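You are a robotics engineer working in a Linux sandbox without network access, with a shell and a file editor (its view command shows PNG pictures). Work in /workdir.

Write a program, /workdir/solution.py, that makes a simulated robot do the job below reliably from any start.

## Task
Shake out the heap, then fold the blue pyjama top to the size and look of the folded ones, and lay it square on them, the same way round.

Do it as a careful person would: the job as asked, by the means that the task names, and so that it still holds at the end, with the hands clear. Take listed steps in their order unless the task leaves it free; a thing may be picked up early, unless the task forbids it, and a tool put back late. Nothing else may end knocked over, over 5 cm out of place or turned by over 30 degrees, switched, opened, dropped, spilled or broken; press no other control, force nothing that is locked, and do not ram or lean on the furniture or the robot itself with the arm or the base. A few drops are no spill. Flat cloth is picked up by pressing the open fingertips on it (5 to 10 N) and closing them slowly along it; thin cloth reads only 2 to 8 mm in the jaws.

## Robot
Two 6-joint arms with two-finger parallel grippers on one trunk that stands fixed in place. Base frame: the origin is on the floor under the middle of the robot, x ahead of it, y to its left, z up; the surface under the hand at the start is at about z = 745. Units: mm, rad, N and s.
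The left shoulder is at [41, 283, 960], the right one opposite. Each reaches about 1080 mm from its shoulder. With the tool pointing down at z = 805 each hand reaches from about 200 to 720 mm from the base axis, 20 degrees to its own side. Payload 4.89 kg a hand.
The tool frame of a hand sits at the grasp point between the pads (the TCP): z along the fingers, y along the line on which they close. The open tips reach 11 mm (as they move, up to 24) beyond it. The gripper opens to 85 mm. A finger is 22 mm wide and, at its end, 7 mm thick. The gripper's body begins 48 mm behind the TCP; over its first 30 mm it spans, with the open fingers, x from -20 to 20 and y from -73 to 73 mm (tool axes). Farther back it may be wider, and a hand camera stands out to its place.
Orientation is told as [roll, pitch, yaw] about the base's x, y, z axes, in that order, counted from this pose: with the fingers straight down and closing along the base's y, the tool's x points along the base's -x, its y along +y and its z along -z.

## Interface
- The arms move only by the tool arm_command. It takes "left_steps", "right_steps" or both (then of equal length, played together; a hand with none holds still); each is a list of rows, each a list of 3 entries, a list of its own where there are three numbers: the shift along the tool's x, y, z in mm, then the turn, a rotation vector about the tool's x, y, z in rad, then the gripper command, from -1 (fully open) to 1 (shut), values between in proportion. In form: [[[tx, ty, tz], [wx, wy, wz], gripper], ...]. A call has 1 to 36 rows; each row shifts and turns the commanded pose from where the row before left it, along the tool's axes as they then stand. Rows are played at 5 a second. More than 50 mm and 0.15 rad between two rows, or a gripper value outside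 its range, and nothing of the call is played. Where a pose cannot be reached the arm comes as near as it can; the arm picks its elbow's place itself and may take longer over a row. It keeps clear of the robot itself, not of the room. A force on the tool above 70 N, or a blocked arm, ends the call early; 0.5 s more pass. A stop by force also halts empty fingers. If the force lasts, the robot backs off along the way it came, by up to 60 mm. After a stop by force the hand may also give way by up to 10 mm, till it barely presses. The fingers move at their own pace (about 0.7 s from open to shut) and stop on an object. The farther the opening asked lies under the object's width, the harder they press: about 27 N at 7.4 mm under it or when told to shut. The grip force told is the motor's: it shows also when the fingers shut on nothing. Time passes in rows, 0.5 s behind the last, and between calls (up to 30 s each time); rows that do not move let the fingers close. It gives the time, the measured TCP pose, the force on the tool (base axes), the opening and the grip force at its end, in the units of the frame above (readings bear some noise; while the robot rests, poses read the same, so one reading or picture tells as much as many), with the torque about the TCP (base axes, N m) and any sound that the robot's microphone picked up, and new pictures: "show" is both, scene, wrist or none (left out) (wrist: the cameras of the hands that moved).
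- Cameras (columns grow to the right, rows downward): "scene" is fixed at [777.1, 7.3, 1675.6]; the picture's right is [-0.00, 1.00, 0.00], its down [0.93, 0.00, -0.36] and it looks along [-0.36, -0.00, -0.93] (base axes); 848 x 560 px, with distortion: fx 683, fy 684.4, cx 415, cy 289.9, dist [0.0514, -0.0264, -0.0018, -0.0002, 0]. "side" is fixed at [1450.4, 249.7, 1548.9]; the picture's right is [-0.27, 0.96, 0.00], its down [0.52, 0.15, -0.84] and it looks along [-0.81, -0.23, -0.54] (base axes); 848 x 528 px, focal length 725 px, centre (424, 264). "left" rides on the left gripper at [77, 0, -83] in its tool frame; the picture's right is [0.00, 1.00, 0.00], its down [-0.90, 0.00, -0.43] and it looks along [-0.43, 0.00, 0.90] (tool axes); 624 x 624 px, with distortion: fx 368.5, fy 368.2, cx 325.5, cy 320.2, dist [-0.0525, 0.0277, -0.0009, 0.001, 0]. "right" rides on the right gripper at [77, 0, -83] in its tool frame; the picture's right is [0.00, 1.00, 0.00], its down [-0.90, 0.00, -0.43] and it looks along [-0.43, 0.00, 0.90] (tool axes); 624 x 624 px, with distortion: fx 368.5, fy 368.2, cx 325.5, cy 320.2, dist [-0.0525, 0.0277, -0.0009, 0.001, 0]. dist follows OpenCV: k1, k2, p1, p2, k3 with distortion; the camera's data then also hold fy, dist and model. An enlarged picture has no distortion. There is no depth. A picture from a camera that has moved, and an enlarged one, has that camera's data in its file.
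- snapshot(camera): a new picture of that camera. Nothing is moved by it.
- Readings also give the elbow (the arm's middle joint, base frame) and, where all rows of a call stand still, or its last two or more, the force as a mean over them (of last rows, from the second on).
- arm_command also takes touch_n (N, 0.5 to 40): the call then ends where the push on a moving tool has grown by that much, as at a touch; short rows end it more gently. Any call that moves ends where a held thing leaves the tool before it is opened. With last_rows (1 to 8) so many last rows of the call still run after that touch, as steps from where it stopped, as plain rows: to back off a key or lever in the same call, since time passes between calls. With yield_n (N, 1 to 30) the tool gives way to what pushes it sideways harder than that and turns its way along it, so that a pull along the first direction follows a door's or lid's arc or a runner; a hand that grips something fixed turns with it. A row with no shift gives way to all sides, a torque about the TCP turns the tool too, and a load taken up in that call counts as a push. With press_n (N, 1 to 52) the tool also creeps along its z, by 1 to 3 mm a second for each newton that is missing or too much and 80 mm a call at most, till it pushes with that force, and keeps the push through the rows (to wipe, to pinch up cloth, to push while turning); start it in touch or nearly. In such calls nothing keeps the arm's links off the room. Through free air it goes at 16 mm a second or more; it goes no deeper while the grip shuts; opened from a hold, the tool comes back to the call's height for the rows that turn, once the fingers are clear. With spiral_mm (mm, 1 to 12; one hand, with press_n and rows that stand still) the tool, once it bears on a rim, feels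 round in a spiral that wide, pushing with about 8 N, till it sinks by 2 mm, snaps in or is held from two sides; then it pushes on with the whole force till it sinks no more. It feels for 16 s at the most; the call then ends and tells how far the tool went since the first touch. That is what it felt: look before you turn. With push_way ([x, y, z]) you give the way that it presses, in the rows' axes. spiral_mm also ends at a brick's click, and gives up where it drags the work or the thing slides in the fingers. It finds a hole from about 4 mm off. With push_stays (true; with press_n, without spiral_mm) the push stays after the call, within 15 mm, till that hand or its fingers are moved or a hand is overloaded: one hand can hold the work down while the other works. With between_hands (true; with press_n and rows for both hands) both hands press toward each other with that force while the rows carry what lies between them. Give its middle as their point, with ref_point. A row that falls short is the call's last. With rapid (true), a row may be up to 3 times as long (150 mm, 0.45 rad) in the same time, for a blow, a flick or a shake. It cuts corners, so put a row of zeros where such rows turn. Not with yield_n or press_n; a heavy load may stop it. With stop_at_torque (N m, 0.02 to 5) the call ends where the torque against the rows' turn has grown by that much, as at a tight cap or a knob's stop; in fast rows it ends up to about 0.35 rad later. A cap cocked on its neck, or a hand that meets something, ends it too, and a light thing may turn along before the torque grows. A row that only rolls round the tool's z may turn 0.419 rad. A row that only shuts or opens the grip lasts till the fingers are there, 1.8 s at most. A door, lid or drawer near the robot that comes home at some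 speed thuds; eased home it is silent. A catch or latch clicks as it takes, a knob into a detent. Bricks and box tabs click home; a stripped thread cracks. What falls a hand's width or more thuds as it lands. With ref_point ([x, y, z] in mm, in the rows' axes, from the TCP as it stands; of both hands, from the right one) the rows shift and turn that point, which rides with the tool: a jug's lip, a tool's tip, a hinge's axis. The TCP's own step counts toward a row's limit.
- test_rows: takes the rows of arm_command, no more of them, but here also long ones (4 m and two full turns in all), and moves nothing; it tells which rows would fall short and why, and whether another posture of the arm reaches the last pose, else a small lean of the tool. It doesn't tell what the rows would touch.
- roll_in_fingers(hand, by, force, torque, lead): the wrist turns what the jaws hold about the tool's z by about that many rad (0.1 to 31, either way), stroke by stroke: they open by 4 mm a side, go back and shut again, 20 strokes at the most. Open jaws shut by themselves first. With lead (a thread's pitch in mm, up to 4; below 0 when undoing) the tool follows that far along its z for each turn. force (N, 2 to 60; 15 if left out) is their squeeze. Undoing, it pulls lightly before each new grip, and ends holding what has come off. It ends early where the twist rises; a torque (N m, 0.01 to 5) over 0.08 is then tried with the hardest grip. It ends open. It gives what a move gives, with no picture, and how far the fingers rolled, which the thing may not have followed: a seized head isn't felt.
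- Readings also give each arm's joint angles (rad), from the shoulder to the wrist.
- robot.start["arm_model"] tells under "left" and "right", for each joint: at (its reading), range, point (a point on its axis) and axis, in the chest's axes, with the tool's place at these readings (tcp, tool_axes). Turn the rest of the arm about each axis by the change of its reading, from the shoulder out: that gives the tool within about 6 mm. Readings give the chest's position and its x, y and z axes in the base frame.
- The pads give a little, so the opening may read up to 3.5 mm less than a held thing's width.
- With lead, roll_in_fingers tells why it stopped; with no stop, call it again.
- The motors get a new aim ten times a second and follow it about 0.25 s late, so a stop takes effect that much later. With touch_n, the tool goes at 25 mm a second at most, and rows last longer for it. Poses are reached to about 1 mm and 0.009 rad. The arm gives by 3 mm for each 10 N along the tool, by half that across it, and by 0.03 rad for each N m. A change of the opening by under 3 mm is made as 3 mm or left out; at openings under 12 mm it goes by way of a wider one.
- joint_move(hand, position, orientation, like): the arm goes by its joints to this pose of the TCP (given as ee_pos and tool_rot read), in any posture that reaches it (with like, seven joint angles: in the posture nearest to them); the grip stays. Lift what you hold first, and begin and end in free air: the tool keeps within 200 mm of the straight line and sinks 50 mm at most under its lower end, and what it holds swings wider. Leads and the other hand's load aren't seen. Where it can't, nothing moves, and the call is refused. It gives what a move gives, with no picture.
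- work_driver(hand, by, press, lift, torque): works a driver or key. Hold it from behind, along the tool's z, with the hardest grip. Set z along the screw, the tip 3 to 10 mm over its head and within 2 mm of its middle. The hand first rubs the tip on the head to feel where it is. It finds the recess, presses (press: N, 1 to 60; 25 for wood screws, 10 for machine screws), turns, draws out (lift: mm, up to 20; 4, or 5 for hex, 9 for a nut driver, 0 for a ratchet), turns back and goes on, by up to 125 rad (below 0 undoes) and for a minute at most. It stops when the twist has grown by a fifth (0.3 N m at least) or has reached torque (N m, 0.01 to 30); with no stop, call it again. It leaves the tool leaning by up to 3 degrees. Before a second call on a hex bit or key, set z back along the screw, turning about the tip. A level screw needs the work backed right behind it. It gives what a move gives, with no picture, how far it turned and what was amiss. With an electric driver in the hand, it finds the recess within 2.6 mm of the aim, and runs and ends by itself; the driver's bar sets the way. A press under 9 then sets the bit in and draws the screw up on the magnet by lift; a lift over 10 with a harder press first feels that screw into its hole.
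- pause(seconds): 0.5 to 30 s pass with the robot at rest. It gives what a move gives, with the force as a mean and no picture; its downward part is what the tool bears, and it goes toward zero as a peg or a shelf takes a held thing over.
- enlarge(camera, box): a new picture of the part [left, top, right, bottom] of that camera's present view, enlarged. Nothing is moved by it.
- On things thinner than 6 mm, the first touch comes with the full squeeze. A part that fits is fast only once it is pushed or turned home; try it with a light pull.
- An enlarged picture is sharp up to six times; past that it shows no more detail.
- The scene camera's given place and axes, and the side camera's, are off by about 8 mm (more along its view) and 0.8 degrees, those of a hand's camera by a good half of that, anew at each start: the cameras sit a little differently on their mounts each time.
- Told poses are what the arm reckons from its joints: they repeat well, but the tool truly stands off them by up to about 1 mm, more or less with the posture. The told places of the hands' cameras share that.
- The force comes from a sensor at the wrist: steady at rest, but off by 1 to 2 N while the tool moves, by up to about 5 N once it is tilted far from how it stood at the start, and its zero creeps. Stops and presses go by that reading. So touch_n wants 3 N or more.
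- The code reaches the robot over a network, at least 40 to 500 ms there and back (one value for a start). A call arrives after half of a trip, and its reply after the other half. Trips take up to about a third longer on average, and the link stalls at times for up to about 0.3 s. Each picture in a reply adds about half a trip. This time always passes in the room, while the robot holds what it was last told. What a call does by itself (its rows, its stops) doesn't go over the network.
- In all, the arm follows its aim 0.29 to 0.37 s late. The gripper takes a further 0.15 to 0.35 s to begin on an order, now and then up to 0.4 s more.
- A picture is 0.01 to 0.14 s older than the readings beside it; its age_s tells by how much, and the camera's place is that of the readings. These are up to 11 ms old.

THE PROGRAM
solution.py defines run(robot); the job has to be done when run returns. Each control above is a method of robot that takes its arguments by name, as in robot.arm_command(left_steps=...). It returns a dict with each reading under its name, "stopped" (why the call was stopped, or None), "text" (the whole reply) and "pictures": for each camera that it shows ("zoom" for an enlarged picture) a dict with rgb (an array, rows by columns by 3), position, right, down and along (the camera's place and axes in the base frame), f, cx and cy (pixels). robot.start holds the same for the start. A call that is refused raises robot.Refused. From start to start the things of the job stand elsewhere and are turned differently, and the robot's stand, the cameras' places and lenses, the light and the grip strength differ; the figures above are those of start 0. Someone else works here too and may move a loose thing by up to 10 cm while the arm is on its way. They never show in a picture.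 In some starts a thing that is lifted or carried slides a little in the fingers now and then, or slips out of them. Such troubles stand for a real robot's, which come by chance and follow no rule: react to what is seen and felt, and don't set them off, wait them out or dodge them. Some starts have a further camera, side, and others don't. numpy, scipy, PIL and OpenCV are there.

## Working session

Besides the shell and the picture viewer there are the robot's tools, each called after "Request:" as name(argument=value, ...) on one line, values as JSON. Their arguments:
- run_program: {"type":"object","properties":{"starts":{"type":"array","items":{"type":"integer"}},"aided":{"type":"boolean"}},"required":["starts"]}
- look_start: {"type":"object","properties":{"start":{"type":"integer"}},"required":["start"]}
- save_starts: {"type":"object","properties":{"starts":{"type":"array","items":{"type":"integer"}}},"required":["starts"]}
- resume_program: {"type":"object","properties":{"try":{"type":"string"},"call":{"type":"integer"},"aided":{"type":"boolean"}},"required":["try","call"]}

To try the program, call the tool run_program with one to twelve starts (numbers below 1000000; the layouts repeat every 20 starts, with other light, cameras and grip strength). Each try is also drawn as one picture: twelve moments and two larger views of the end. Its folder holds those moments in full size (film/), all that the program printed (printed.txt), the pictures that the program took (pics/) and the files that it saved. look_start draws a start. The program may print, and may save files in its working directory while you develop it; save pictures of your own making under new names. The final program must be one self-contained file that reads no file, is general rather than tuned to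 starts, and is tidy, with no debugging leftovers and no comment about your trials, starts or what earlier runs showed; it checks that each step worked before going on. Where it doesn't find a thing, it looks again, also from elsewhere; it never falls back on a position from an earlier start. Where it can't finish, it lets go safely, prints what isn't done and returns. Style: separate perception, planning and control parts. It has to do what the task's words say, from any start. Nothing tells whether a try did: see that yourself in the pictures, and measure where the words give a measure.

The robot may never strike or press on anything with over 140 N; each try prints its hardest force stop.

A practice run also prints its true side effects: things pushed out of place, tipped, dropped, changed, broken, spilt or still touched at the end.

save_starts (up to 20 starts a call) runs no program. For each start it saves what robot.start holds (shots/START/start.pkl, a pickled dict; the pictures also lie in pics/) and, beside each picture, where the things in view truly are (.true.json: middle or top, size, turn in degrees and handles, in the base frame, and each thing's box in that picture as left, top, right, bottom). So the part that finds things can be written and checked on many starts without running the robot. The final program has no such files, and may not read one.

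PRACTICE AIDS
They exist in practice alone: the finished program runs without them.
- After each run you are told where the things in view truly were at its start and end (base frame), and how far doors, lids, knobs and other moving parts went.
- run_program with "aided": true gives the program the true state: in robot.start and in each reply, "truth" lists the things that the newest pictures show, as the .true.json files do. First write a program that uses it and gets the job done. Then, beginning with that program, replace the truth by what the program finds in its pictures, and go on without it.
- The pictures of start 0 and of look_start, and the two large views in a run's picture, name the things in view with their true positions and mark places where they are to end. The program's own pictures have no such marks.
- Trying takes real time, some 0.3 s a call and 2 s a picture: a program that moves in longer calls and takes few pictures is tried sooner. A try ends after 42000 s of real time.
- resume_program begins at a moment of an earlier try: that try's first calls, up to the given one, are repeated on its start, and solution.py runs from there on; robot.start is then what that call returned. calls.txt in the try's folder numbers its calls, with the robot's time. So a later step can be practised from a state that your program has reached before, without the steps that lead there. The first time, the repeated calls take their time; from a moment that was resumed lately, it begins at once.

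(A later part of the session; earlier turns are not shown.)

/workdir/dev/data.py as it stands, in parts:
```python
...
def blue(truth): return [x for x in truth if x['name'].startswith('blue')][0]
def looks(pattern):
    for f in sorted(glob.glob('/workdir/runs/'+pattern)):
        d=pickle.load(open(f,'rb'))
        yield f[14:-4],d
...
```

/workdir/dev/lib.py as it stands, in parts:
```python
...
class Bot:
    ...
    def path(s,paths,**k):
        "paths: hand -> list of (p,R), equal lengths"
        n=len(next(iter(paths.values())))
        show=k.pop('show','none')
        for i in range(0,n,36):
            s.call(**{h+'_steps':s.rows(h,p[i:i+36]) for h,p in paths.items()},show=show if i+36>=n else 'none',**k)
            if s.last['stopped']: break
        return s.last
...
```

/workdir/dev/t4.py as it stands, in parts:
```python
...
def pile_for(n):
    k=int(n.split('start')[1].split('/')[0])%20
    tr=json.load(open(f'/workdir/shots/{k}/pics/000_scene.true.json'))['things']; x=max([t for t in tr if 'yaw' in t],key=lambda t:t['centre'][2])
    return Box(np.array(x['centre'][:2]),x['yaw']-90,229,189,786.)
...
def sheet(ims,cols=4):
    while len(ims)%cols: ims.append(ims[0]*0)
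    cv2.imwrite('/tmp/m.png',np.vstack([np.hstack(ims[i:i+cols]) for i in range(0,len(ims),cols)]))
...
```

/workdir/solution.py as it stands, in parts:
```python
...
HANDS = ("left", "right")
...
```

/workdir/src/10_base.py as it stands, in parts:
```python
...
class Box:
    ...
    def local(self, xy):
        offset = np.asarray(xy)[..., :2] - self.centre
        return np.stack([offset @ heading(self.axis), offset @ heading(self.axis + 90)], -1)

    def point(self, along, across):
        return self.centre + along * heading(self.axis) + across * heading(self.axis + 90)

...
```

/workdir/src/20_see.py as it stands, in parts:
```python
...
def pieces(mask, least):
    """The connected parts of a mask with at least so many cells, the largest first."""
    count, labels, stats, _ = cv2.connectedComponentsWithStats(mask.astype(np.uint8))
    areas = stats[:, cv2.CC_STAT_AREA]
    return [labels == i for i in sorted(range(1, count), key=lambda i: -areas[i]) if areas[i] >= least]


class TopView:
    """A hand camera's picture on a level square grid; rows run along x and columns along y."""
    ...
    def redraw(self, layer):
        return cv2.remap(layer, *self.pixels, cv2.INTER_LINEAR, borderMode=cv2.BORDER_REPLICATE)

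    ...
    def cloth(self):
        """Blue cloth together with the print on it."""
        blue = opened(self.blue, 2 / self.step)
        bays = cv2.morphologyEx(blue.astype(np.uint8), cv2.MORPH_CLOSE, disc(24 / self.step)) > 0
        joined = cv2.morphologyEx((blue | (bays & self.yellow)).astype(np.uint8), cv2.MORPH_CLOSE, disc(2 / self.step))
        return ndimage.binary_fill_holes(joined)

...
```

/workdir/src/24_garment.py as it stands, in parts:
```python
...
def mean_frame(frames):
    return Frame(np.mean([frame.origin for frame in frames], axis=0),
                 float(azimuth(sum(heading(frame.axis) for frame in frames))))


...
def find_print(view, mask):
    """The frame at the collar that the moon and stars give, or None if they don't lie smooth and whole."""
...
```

```bash
cd /workdir; python3 dev/t4.py '009_*/a_sleeves.pkl' '009_*/b_hem.pkl' '007_*/a_*.pkl' '007_*/b_*.pkl'; ls runs/007_start0 runs/004_start0 runs/003_start0
```

```text
009_start0/a_sleeves 0.59 0.61 [None, None] None 0.28 0.03
009_start10/a_sleeves 0.65 0.69 [None, None] None 0.24 0.04
009_start16/a_sleeves 0.59 0.61 [None, None] None 0.29 0.04
009_start2/a_sleeves 0.65 0.69 [None, None] None 0.29 0.04
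009_start7/a_sleeves 0.57 0.59 [None, None] None 0.3 0.04
009_start8/a_sleeves 0.43 0.45 [None, np.float64(10.7)] [107.  33.] 0.3 0.08
009_start0/b_hem 0.81 0.83 [np.float64(2.5), np.float64(2.1)] [-21.  -5.] 0.29 0.12
009_start10/b_hem 0.86 0.91 [np.float64(1.7), np.float64(2.3)] [-26.   8.] 0.29 0.12
009_start16/b_hem 0.84 0.89 [np.float64(8.1), None] [-32.  13.] 0.28 0.1
009_start2/b_hem 0.84 0.9 [np.float64(2.4), np.float64(3.6)] [-29.   2.] 0.29 0.12
009_start7/b_hem 0.79 0.79 [np.float64(4.9), np.float64(4.7)] [-21. -11.] 0.28 0.1
009_start8/b_hem 0.57 0.59 [np.float64(9.7), np.float64(8.2)] [-24.  14.] 0.3 0.08
runs/003_start0:
calls.txt
film
film.png
pics
printed.txt
s1.pkl
s2.pkl
solution.py

runs/004_start0:
calls.txt
film
film.png
flat.pkl
pics
printed.txt
solution.py
zleft.pkl
zright.pkl

runs/007_start0:
calls.txt
end.pkl
film
film.png
flat.pkl
pics
printed.txt
side-1.pkl
side1.pkl
solution.py
```

View /tmp/m.png

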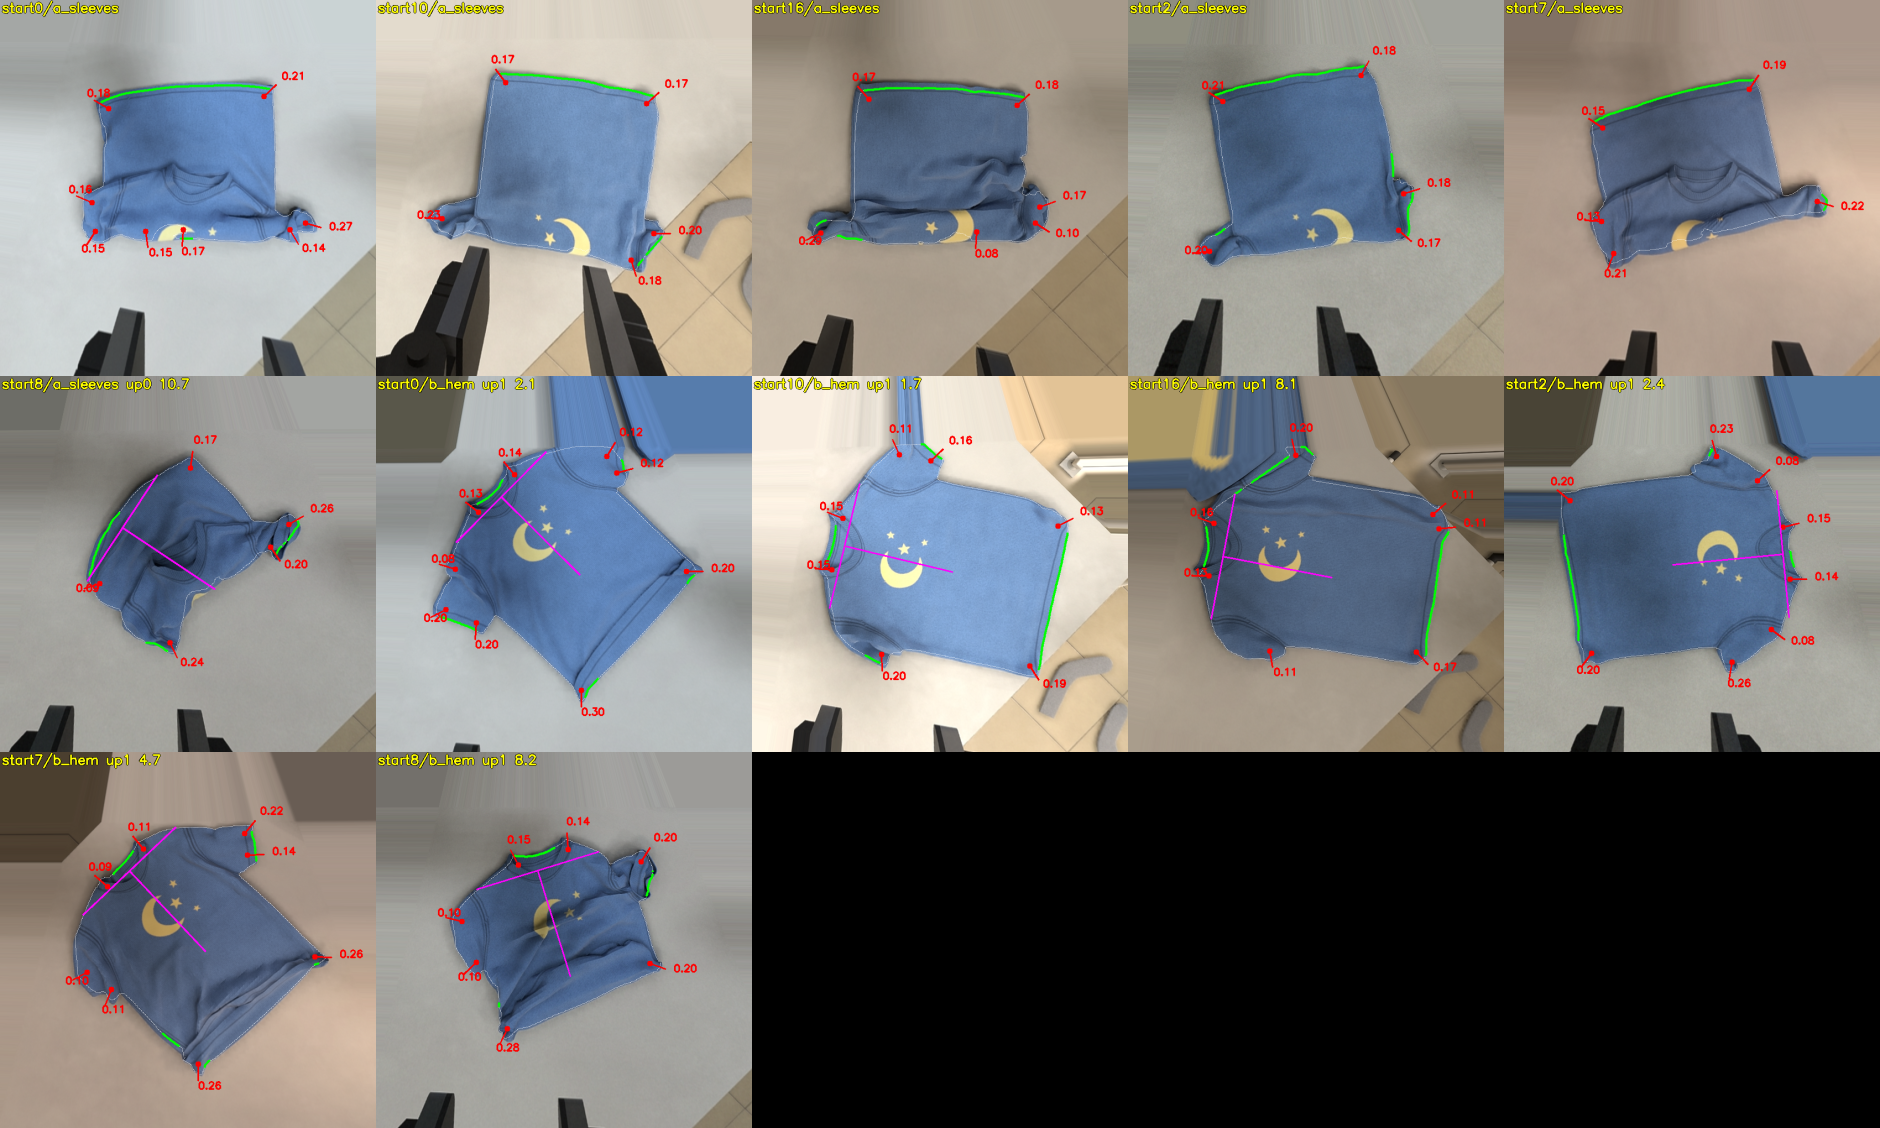

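```bash
cd /workdir; cat runs/009_start10/printed.txt; cut -c1-230 runs/009_start10/log.txt
```

```text
end [[-107.0, -95.0], [113.0, -65.0], [110.0, 87.0], [-96.0, 96.0]] 831.0
   t 3.3 55 12 l:[683, -201, 787] F[0.1, -0.3, 0.9] w38.5 f0.4 r:[640, -365, 786] F[-0.3, -0.8, -0.3] w38.1 f0.0 
   t 4.6 123 3 press_n l:[682, -200, 782] F[0.3, -0.1, 1.6] w38.5 f0.0 r:[640, -365, 778] F[-1.0, -0.9, -0.9] w38.1 f0.3 
   t 5.9 211 3 press_n l:[683, -201, 779] F[0.3, 0.3, 3.9] w38.5 f0.0 r:[641, -365, 771] F[-0.7, -0.4, 4.2] w38.1 f0.8 
   t 11.8 565 2 press_n l:[683, -200, 776] F[-1.4, 1.0, 8.1] w3.1 f27.5 r:[641, -365, 772] F[1.1, 0.8, 6.7] w3.8 f10.0 
   t 13.4 640 1 r:[641, -365, 773] F[0.2, -0.7, 1.7] w12.9 f0.0 
   t 19.3 1005 2 r:[641, -364, 773] F[0.9, 0.1, 1.6] w4.5 f6.0 
   t 20.5 1067 1 r:[640, -365, 773] F[0.5, -1.0, 1.8] w13.3 f0.2 
   t 26.4 1318 2 r:[641, -364, 773] F[0.8, 0.2, 1.8] w4.5 f5.1 
   t 29.0 1418 9 l:[806, -75, 1123] F[0.6, 0.4, -0.8] w3.1 f28.0 r:[773, -238, 1121] F[-0.3, -0.6, -1.0] w4.5 f5.4 
   t 34.4 1589 14 touch_n l:[834, 31, 1123] F[-0.2, -1.7, -0.4] w3.1 f27.5 r:[745, -344, 1124] F[0.5, 1.4, 0.0] w4.5 f5.0 stopped in row 13 (left hand): the force on the tool changed by as much as was asked; the commanded pose now
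span 370.0348809908919 drop 337.80599187101166
hang440 ([[811.0, 19.0, 829.0], [750.0, -266.0, 829.0], [748.0, -344.0, 1097.0], [845.0, 57.0, 1032.0]], [807.0, -140.0, 1006.0])
   t 36.0 1634 2 l:[828, 24, 1213] F[0.3, -0.5, -0.4] w3.1 f27.5 r:[747, -337, 1214] F[-0.1, -0.3, -0.4] w4.5 f5.1 
   t 37.7 1677 4 rapid l:[829, 24, 1213] F[0.8, -0.1, -0.5] w3.1 f27.9 r:[748, -337, 1215] F[0.7, -0.3, -1.8] w4.5 f5.2 
route [{'l': ([668.0, 287.0, 1113.0], -19, [6.0, 0.0]), 'r': ([603.0, -78.0, 1113.0], -15, [0.0, 0.0])}, {'l': ([746.0, 273.0, 1053.0], -19, [0.0, 0.0]), 'r': ([682.0, -92.0, 1053.0], -15, [0.0, 0.0])}, {'l': ([1049.0, 219.0, 770.
   t 43.3 1831 20 l:[1039, 222, 789] F[0.0, -0.3, -0.2] w3.1 f28.5 r:[978, -148, 789] F[0.6, 0.9, 0.7] w4.5 f5.6 
   t 45.6 1885 1 l:[1039, 221, 788] F[0.5, 0.2, 0.2] w30.4 f0.1 r:[978, -148, 789] F[0.5, 0.3, 0.8] w30.4 f0.1 
   t 47.1 1910 4 l:[1021, 225, 874] F[0.6, 0.4, -0.3] w30.4 f0.0 r:[969, -153, 878] F[0.3, -0.5, -0.4] w30.4 f0.1 
   t 50.2 1920 11 l:[732, 166, 1214] F[0.4, 0.2, 0.1] w30.4 f0.1 r:[736, -82, 1216] F[0.0, 0.3, -0.2] w30.4 f0.2 
a_sleeves {"name": "blue pyjama top", "centre": [950.0, 82.0, 753.0], "corners": [[1024.0, -151.0, 747.0], [1074.0, 225.0, 763.0], [781.0, 259.0, 747.0], [735.0, -32.0, 756.0]], "top_z": 786.0, "own_corners": [[781.0, 259.0, 747.0
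   t 53.6 1945 10 l:[793, 242, 782] F[-0.2, -0.1, 0.7] w38.5 f0.0 r:[759, -20, 783] F[-0.8, -0.5, 0.2] w38.5 f0.1 
   t 54.9 1979 3 press_n l:[793, 242, 773] F[0.3, -0.2, 0.7] w38.5 f0.0 r:[758, -21, 772] F[-0.3, -1.3, -0.2] w38.5 f0.1 
   t 56.2 2019 3 press_n l:[794, 242, 770] F[-1.4, -0.3, 6.8] w38.8 f1.0 r:[759, -20, 770] F[-1.0, -1.6, 8.0] w38.8 f1.9 
   t 62.1 2237 2 press_n l:[794, 242, 772] F[0.6, -1.9, 7.2] w3.5 f8.4 r:[759, -20, 771] F[-0.6, 1.4, 6.8] w3.8 f27.7 
   t 63.9 2330 1 l:[794, 242, 772] F[-0.3, 0.0, 2.4] w13.6 f0.1 
   t 69.8 2503 2 l:[794, 242, 772] F[0.5, -1.0, 2.4] w4.5 f3.1 
   t 71.1 2560 1 l:[794, 243, 772] F[-0.5, -0.3, 3.0] w13.3 f0.2 
   t 76.9 2817 2 l:[794, 242, 772] F[0.5, -1.0, 2.5] w3.8 f4.4 
   t 80.3 2932 9 l:[846, 131, 1172] F[0.1, 0.4, 0.1] w3.8 f3.8 r:[810, -132, 1172] F[-0.1, 0.3, -0.4] w3.8 f28.0 
   t 81.7 2963 3 touch_n l:[847, 140, 1172] F[-0.1, -1.0, -0.3] w3.8 f4.2 r:[808, -140, 1173] F[0.6, 0.5, -0.8] w3.8 f27.4 stopped in row 2 (left hand): the force on the tool changed by as much as was asked; the commanded pose now
span 266.86961003428837 drop 380
hang320 ([[853.0, 141.0, 1146.0], [810.0, -145.0, 1138.0], [878.0, -203.0, 847.0], [833.0, 173.0, 817.0]], [825.0, -35.0, 758.0])
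route [{'l': ([907.0, -148.0, 1155.0], -54, [30.0, -42.0]), 'r': ([644.0, -101.0, 1155.0], -131, [0.0, 12.0])}, {'l': ([921.0, -69.0, 1095.0], -54, [24.0, -36.0]), 'r': ([658.0, -23.0, 1095.0], -125, [18.0, 12.0])}, {'l': ([982.0,
   t 88.4 3119 27 l:[980, 274, 791] F[-1.3, 0.2, 0.0] w3.8 f3.4 r:[713, 318, 790] F[1.3, -1.1, 0.5] w3.8 f28.0 
   t 90.8 3201 1 l:[980, 273, 791] F[0.0, 0.3, 0.0] w30.1 f0.1 r:[712, 317, 789] F[0.5, -0.6, 1.3] w30.1 f0.0 
   t 92.3 3229 4 l:[976, 276, 879] F[0.5, -0.1, -0.1] w30.1 f0.1 r:[698, 308, 876] F[0.4, 0.7, 0.5] w30.1 f0.1 
   t 95.9 3241 14 l:[737, 165, 1218] F[0.1, 0.0, 0.2] w30.1 f0.1 r:[736, -87, 1216] F[0.4, 0.0, -0.9] w30.1 f0.0 
b_hem {"name": "blue pyjama top", "centre": [801.0, 117.0, 750.0], "corners": [[920.0, -69.0, 754.0], [998.0, 295.0, 758.0], [717.0, 357.0, 751.0], [557.0, 58.0, 760.0]], "top_z": 776.0, "own_corners": [[992.0, 288.0, 754.0], [713
L 405.3991859883293
shoulder edge -33.0
shoulder edge -29.0
   t 99.7 3271 11 l:[655, -7, 780] F[0.0, 0.1, 0.1] w38.1 f0.0 r:[877, -67, 781] F[0.1, -1.0, 0.0] w38.1 f0.0 
   t 101.0 3315 3 press_n l:[655, -7, 772] F[0.0, 0.0, 0.5] w38.1 f0.1 r:[877, -67, 772] F[0.0, -0.3, -0.3] w38.1 f0.1 
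   t 102.3 3359 3 press_n l:[655, -7, 770] F[-1.3, 0.4, 7.8] w38.5 f0.7 r:[877, -66, 769] F[-0.6, -0.3, 6.7] w38.5 f1.2 
   t 104.0 3401 2 press_n l:[656, -7, 772] F[0.9, 0.2, 7.9] w3.1 f27.7 r:[877, -66, 771] F[-0.5, 0.4, 6.8] w2.8 f27.9 
   t 106.7 3462 9 l:[733, 133, 1158] F[0.1, 0.1, 0.0] w3.1 f27.6 r:[902, -22, 1154] F[0.6, 0.3, 1.4] w2.8 f28.2 
fold place [740.   0.] 45.00000000000003
   t 108.4 3496 4 l:[664, 89, 1146] F[0.3, 0.1, -0.1] w3.1 f27.6 r:[824, -78, 1147] F[0.6, 0.1, 0.2] w2.8 f27.6 
c_hang ([[903.0, -52.0, 767.0], [693.0, 146.0, 753.0], [596.0, 143.0, 1057.0], [831.0, -135.0, 1048.0]], [720.0, -23.0, 1102.0])
   t 113.0 3654 18 l:[650, 70, 783] F[0.7, 0.8, -0.7] w3.1 f27.8 r:[811, -90, 783] F[1.4, 1.6, 2.5] w2.8 f28.1 
   t 114.5 3687 1 l:[650, 70, 783] F[0.6, 0.8, -0.7] w30.1 f0.0 r:[810, -91, 782] F[1.7, 1.0, 2.3] w29.7 f0.0 
   t 116.0 3709 4 l:[629, 50, 861] F[-0.1, 0.1, -1.2] w30.1 f0.1 r:[790, -111, 861] F[1.1, 0.2, 1.2] w29.7 f0.0 
   t 118.8 3718 10 l:[721, 156, 1216] F[0.2, 0.2, -0.2] w30.1 f0.0 r:[721, -92, 1216] F[0.7, 0.4, 0.1] w29.7 f0.1 
d_half {"name": "blue pyjama top", "centre": [802.0, 53.0, 755.0], "corners": [[845.0, -112.0, 769.0], [992.0, 7.0, 753.0], [757.0, 236.0, 758.0], [631.0, 127.0, 753.0]], "top_z": 793.0, "own_corners": [[866.0, -91.0, 750.0], [667
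fold at 186.0 wanted 187.0 neck -36.062445840513924 hem [24.74873734 35.35533906]
   t 123.9 3757 18 l:[798, 180, 789] F[-0.3, 0.3, 0.8] w38.1 f0.1 r:[712, 95, 788] F[-0.6, 0.4, 0.5] w37.4 f0.1 
   t 125.2 3809 3 press_n l:[798, 180, 780] F[0.2, 0.0, 0.8] w38.1 f0.1 r:[712, 95, 779] F[-0.2, -0.2, -0.1] w37.4 f0.1 
   t 126.5 3860 3 press_n l:[798, 180, 773] F[0.1, 0.5, 3.0] w38.1 f1.1 r:[713, 95, 773] F[-0.9, -1.4, 5.9] w38.1 f0.6 
   t 127.8 3894 3 press_n l:[798, 180, 773] F[-0.3, 0.5, 6.6] w38.5 f0.8 r:[713, 95, 773] F[-0.8, -1.6, 6.1] w38.1 f0.8 
   t 131.0 4040 2 press_n l:[798, 180, 774] F[-0.1, -0.2, 6.4] w3.8 f28.4 r:[714, 95, 775] F[2.2, 0.2, 6.7] w6.6 f15.6 
   t 133.3 4177 1 r:[713, 96, 776] F[0.8, -0.5, 1.2] w12.2 f0.1 
   t 139.2 4423 2 r:[713, 96, 776] F[1.3, -0.2, 1.8] w6.6 f10.3 
   t 140.5 4469 1 r:[713, 96, 777] F[0.9, 0.0, 0.5] w13.3 f0.1 
   t 146.4 4752 2 r:[713, 96, 776] F[1.1, 0.2, 1.6] w6.6 f12.7 
   t 150.7 4865 17 l:[470, 46, 1142] F[-0.7, -0.8, -0.1] w3.8 f27.9 r:[384, -38, 1139] F[0.8, 0.3, -1.3] w6.3 f12.2 
e_hang ([[349.0, -38.0, 869.0], [351.0, -54.0, 1074.0], [347.0, 4.0, 1006.0], [384.0, -45.0, 800.0]], [318.0, -75.0, 1032.0])
   t 153.5 4980 7 l:[573, -66, 1005] F[-0.6, 0.1, 0.2] w3.5 f27.9 r:[493, -152, 1005] F[0.9, -0.2, -0.5] w6.3 f11.5 
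f_turn ([[395.0, -102.0, 809.0], [455.0, -169.0, 942.0], [450.0, -113.0, 873.0], [393.0, -57.0, 788.0]], [438.0, -223.0, 904.0])
   t 156.6 5093 10 l:[435, 76, 825] F[0.6, -0.4, 0.0] w3.5 f28.1 r:[349, -5, 823] F[2.5, -0.6, 3.4] w5.9 f11.2 
g_down ([[391.0, -101.0, 796.0], [353.0, -68.0, 803.0], [424.0, -71.0, 799.0], [393.0, -57.0, 788.0]], [353.0, -127.0, 788.0])
   t 158.4 5180 1 l:[435, 76, 825] F[0.8, -0.3, 0.0] w29.7 f0.0 r:[349, -5, 823] F[3.2, -0.1, 3.4] w30.1 f0.1 
   t 159.9 5228 4 l:[417, 99, 904] F[0.4, -0.1, -1.0] w29.7 f0.0 r:[320, 14, 897] F[2.3, 0.0, 3.0] w30.1 f0.0 
   t 164.4 5242 19 l:[480, 94, 1215] F[0.0, -0.3, 0.0] w29.7 f0.1 r:[479, -156, 1218] F[-0.3, 0.0, -0.5] w30.1 f0.0 
h_end {"name": "blue pyjama top", "centre": [437.0, -50.0, 802.0], "corners": [[427.0, -200.0, 787.0], [564.0, -26.0, 818.0], [457.0, 81.0, 799.0], [302.0, -56.0, 801.0]], "top_z": 831.0, "own_corners": [[392.0, -101.0, 796.0], [3
```

View /workdir/runs/009_start10/film.png

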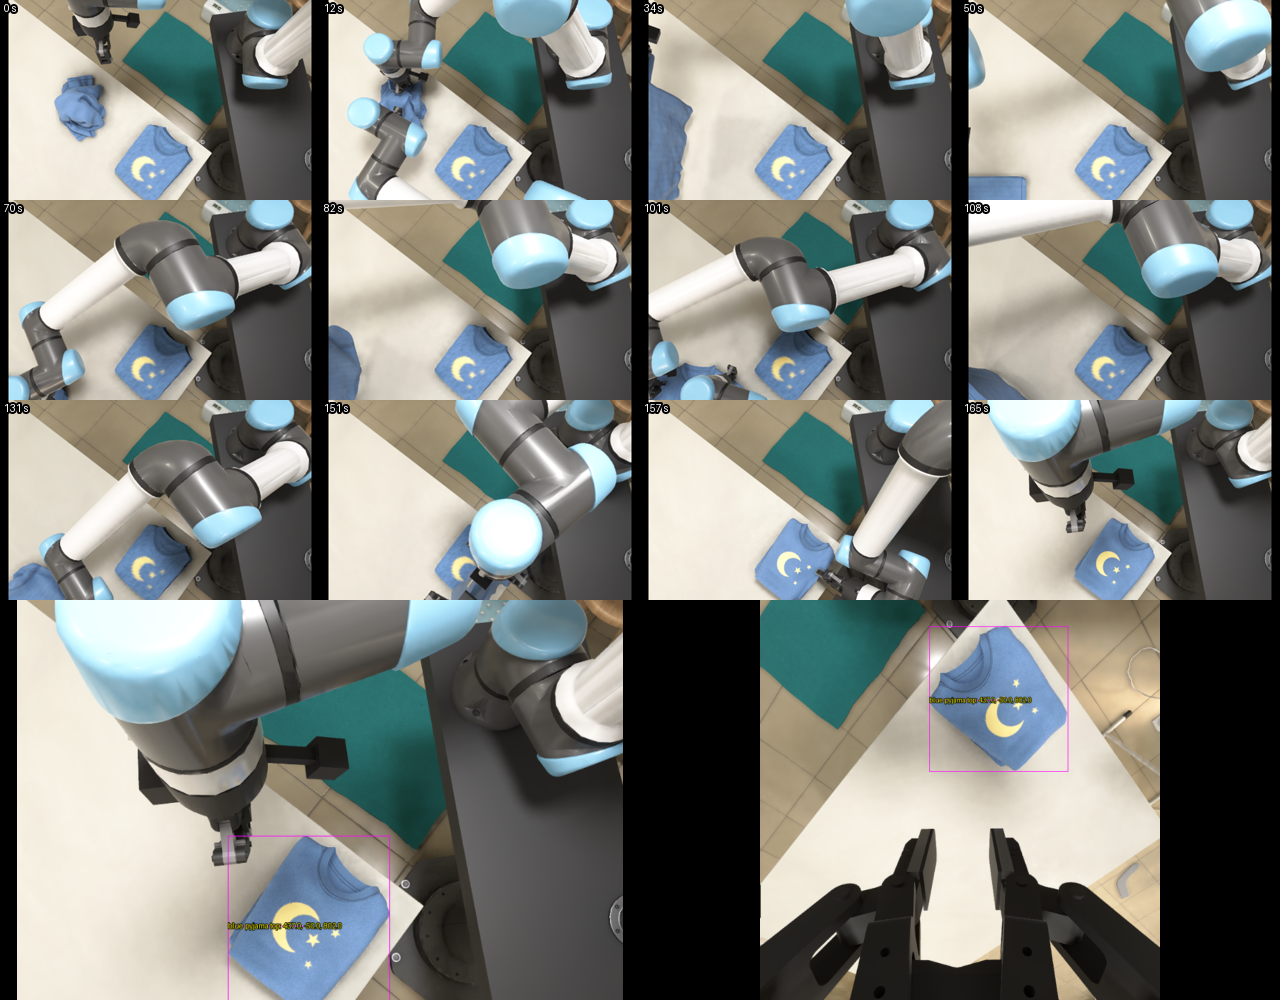

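```bash
cd /workdir; cat > dev/t5.py <<'E'
import sys; sys.path.insert(0,'dev')
from t4 import *
ims=[]
for pat,z in (('009_*/d_half.pkl',760),('009_*/h_end.pkl',805)):
    for n,d in looks(pat):
        t=blue(d['truth']); pile=pile_for(n); c=np.array(t['centre'][:2])
        fr=[]
        for h in HANDS:
            v=TopView(d['zoom'][h],c,230,z); m=pieces(v.cloth(),100)[0]; fr.append(find_print(v,m))
        im=np.ascontiguousarray(v.redraw(np.asarray(v.picture['rgb']))[:,:,::-1]); px=lambda p:tuple(((np.asarray(p)[:2]-v.corner)/v.step)[::-1].astype(int).tolist())
        f=[x for x in fr if x]
        if f:
            f=mean_frame(f); cv2.line(im,px(f.point(0,-115)),px(f.point(0,115)),(255,0,255),1); cv2.line(im,px(f.origin),px(f.point(222,0)),(255,0,255),1)
            print(n,[x and (pile.local(x.origin).round(),round(x.axis-pile.axis)) for x in fr],'neck',f.local(np.array(t['neck'])).round(),t['top_z'],t['centre'][2])
        cv2.polylines(im,[np.array([px(pile.point(a*114.5,b*94.5)) for a,b in((1,1),(1,-1),(-1,-1),(-1,1))])],True,(0,0,255),1)
        cv2.putText(im,n[4:],(3,22),0,.7,(0,0,0),2); ims.append(cv2.resize(im,(380,380),interpolation=cv2.INTER_AREA))
sheet(ims,5)
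E
python3 dev/t5.py; cat dev/e1.py dev/e2.py; python3 - <<'E'
import json
for k in range(20):
    tr=json.load(open(f'/workdir/shots/{k}/pics/000_scene.true.json'))['things']
    print(k,[(t['name'][:12],t.get('centre'),t.get('size')) for t in tr])
E
```

```text
009_start0/d_half [(array([-114., -374.]), 8), (array([-122., -370.]), 5)] neck [28. -2.] 781.0 756.0
009_start10/d_half [(array([ 213., -171.]), 0), (array([ 206., -178.]), 0)] neck [12.  1.] 793.0 755.0
009_start2/d_half [(array([-199., -344.]), 0), (array([-209., -350.]), -1)] neck [17.  3.] 787.0 757.0
009_start7/d_half [(array([ -98., -338.]), 3), (array([ -99., -347.]), 4)] neck [37. -1.] 791.0 756.0
009_start8/d_half [(array([ 105., -118.]), -22), (array([ 104., -115.]), -25)] neck [27. -3.] 793.0 758.0
009_start0/h_end [(array([-117.,   12.]), 1), (array([-121.,   15.]), 1)] neck [15. -3.] 846.0 800.0
009_start10/h_end [(array([-120.,   -1.]), 0), (array([-121.,    4.]), -1)] neck [10.  7.] 831.0 802.0
009_start2/h_end [(array([-121.,   19.]), 0), (array([-129.,   10.]), 0)] neck [15. -2.] 830.0 797.0
009_start7/h_end [(array([-123.,   27.]), -2), (array([-118.,   26.]), -2)] neck [29. -0.] 835.0 804.0
009_start8/h_end [(array([-124.,   36.]), -2), (array([-123.,   32.]), 0)] neck [ 17. -15.] 836.0 799.0
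def run(robot):
    b=Bot(robot)
    print(os.getcwd(), robot.start['truth'])
    t=top(robot.start['truth']); c=np.array(t['centre'])
    # reach checks
    for h,tg,R in [('right',(880,0,765),down()),('right',(860,0,765),down()),('right',(970,-420,765),down()),('right',(980,0,765),down(0,30,27)),('left',(980,0,765),down(0,30,-27)),('right',(800,-100,1400),down()),('right',(800,0,1500),down(0,60,20))]:
        r=robot.test_rows(**{h+'_steps':b.rows(h,[(np.array(tg,float),R)])})
        print(tg,r['text'])
    b.move(right=((c[0],c[1],900),down()),show='wrist'); b.info('above')
    b.move(right=((c[0],c[1],800),down()),step=20); b.info('in')
    b.setgrip(right=1,n=5); b.info('shut'); print(b.last['text'])
    b.move(right=((c[0],c[1],1000),down())); b.info('up')
    b.move(right=((800,-150,1330),down()),left=((550,300,1100),down(-60,45,-60)),hold=5,show='both'); b.info('hang')
    print(b.last['truth']); print(b.last['text'])
    b.snap('side')
def run(robot):
    b=Bot(robot)
    print('abs',time.time())
    b.move(step=49,turn=.14,left=((560,200,1330),down(0,8,0)),right=((560,-200,1330),down(0,8,0)),hold=1,show='wrist'); b.info('survey')
    pickle.dump(b.last,open('s1.pkl','wb'))
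    b.move(step=49,turn=.14,left=((650,300,1100),down(-90,0,0)),right=((650,-300,1100),down(90,0,0)),hold=1,show='wrist'); b.info('survey')
    pickle.dump(b.last,open('s2.pkl','wb'))
    print('abs',time.time())
0 [('blue pyjama ', [728.0, -218.0, 777.0], None), ('folded pyjam', [519.0, 32.0, 776.0], [189.0, 229.0, 21.0]), ('folded pyjam', [511.0, 32.0, 755.0], [189.0, 229.0, 21.0])]
1 [('blue pyjama ', [743.0, -206.0, 777.0], None), ('folded pyjam', [581.0, -45.0, 776.0], [189.0, 229.0, 21.0]), ('folded pyjam', [573.0, -43.0, 755.0], [189.0, 229.0, 21.0])]
2 [('blue pyjama ', [743.0, -206.0, 777.0], None), ('folded pyjam', [544.0, 21.0, 776.0], [189.0, 229.0, 21.0]), ('folded pyjam', [536.0, 20.0, 755.0], [189.0, 229.0, 21.0])]
3 [('blue pyjama ', [727.0, -224.0, 777.0], None), ('folded pyjam', [594.0, -14.0, 776.0], [189.0, 229.0, 21.0]), ('folded pyjam', [586.0, -16.0, 755.0], [189.0, 229.0, 21.0])]
4 [('blue pyjama ', [707.0, -241.0, 777.0], None), ('folded pyjam', [544.0, -78.0, 776.0], [189.0, 229.0, 21.0]), ('folded pyjam', [535.0, -78.0, 755.0], [189.0, 229.0, 21.0])]
5 [('blue pyjama ', [779.0, -236.0, 777.0], None), ('folded pyjam', [597.0, -40.0, 776.0], [189.0, 229.0, 21.0]), ('folded pyjam', [589.0, -40.0, 755.0], [189.0, 229.0, 21.0])]
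6 [('blue pyjama ', [743.0, -206.0, 777.0], None), ('folded pyjam', [559.0, 8.0, 776.0], [189.0, 229.0, 21.0]), ('folded pyjam', [550.0, 9.0, 755.0], [189.0, 229.0, 21.0])]
7 [('blue pyjama ', [728.0, -218.0, 777.0], None), ('folded pyjam', [566.0, 38.0, 776.0], [189.0, 229.0, 21.0]), ('folded pyjam', [558.0, 36.0, 755.0], [189.0, 229.0, 21.0])]
8 [('blue pyjama ', [728.0, -289.0, 777.0], None), ('folded pyjam', [565.0, -16.0, 776.0], [189.0, 229.0, 21.0]), ('folded pyjam', [557.0, -18.0, 755.0], [189.0, 229.0, 21.0])]
9 [('blue pyjama ', [727.0, -224.0, 777.0], None), ('folded pyjam', [505.0, 20.0, 776.0], [189.0, 229.0, 21.0]), ('folded pyjam', [497.0, 20.0, 755.0], [189.0, 229.0, 21.0])]
10 [('blue pyjama ', [672.0, -277.0, 777.0], None), ('folded pyjam', [438.0, -58.0, 776.0], [189.0, 229.0, 21.0]), ('folded pyjam', [430.0, -59.0, 755.0], [189.0, 229.0, 21.0])]
11 [('blue pyjama ', [708.0, -236.0, 777.0], None), ('folded pyjam', [559.0, -13.0, 776.0], [189.0, 229.0, 21.0]), ('folded pyjam', [551.0, -16.0, 755.0], [189.0, 229.0, 21.0])]
12 [('blue pyjama ', [778.0, -241.0, 777.0], None), ('folded pyjam', [589.0, -11.0, 776.0], [189.0, 229.0, 21.0]), ('folded pyjam', [581.0, -12.0, 755.0], [189.0, 229.0, 21.0])]
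13 [('blue pyjama ', [707.0, -312.0, 777.0], None), ('folded pyjam', [536.0, -104.0, 776.0], [189.0, 229.0, 21.0]), ('folded pyjam', [528.0, -106.0, 755.0], [189.0, 229.0, 21.0])]
14 [('blue pyjama ', [743.0, -206.0, 777.0], None), ('folded pyjam', [526.0, 32.0, 776.0], [189.0, 229.0, 21.0]), ('folded pyjam', [518.0, 31.0, 755.0], [189.0, 229.0, 21.0])]
15 [('blue pyjama ', [728.0, -218.0, 777.0], None), ('folded pyjam', [572.0, -19.0, 776.0], [189.0, 229.0, 21.0]), ('folded pyjam', [564.0, -19.0, 755.0], [189.0, 229.0, 21.0])]
16 [('blue pyjama ', [778.0, -242.0, 777.0], None), ('folded pyjam', [607.0, -49.0, 776.0], [189.0, 229.0, 21.0]), ('folded pyjam', [599.0, -48.0, 755.0], [189.0, 229.0, 21.0])]
17 [('blue pyjama ', [743.0, -200.0, 777.0], None), ('folded pyjam', [558.0, 26.0, 776.0], [189.0, 229.0, 21.0]), ('folded pyjam', [551.0, 29.0, 755.0], [189.0, 229.0, 21.0])]
18 [('blue pyjama ', [814.0, -271.0, 777.0], None), ('folded pyjam', [597.0, -28.0, 776.0], [189.0, 229.0, 21.0]), ('folded pyjam', [589.0, -30.0, 755.0], [189.0, 229.0, 21.0])]
19 [('blue pyjama ', [657.0, -294.0, 777.0], None), ('folded pyjam', [504.0, -80.0, 776.0], [189.0, 229.0, 21.0]), ('folded pyjam', [497.0, -83.0, 755.0], [189.0, 229.0, 21.0])]
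```

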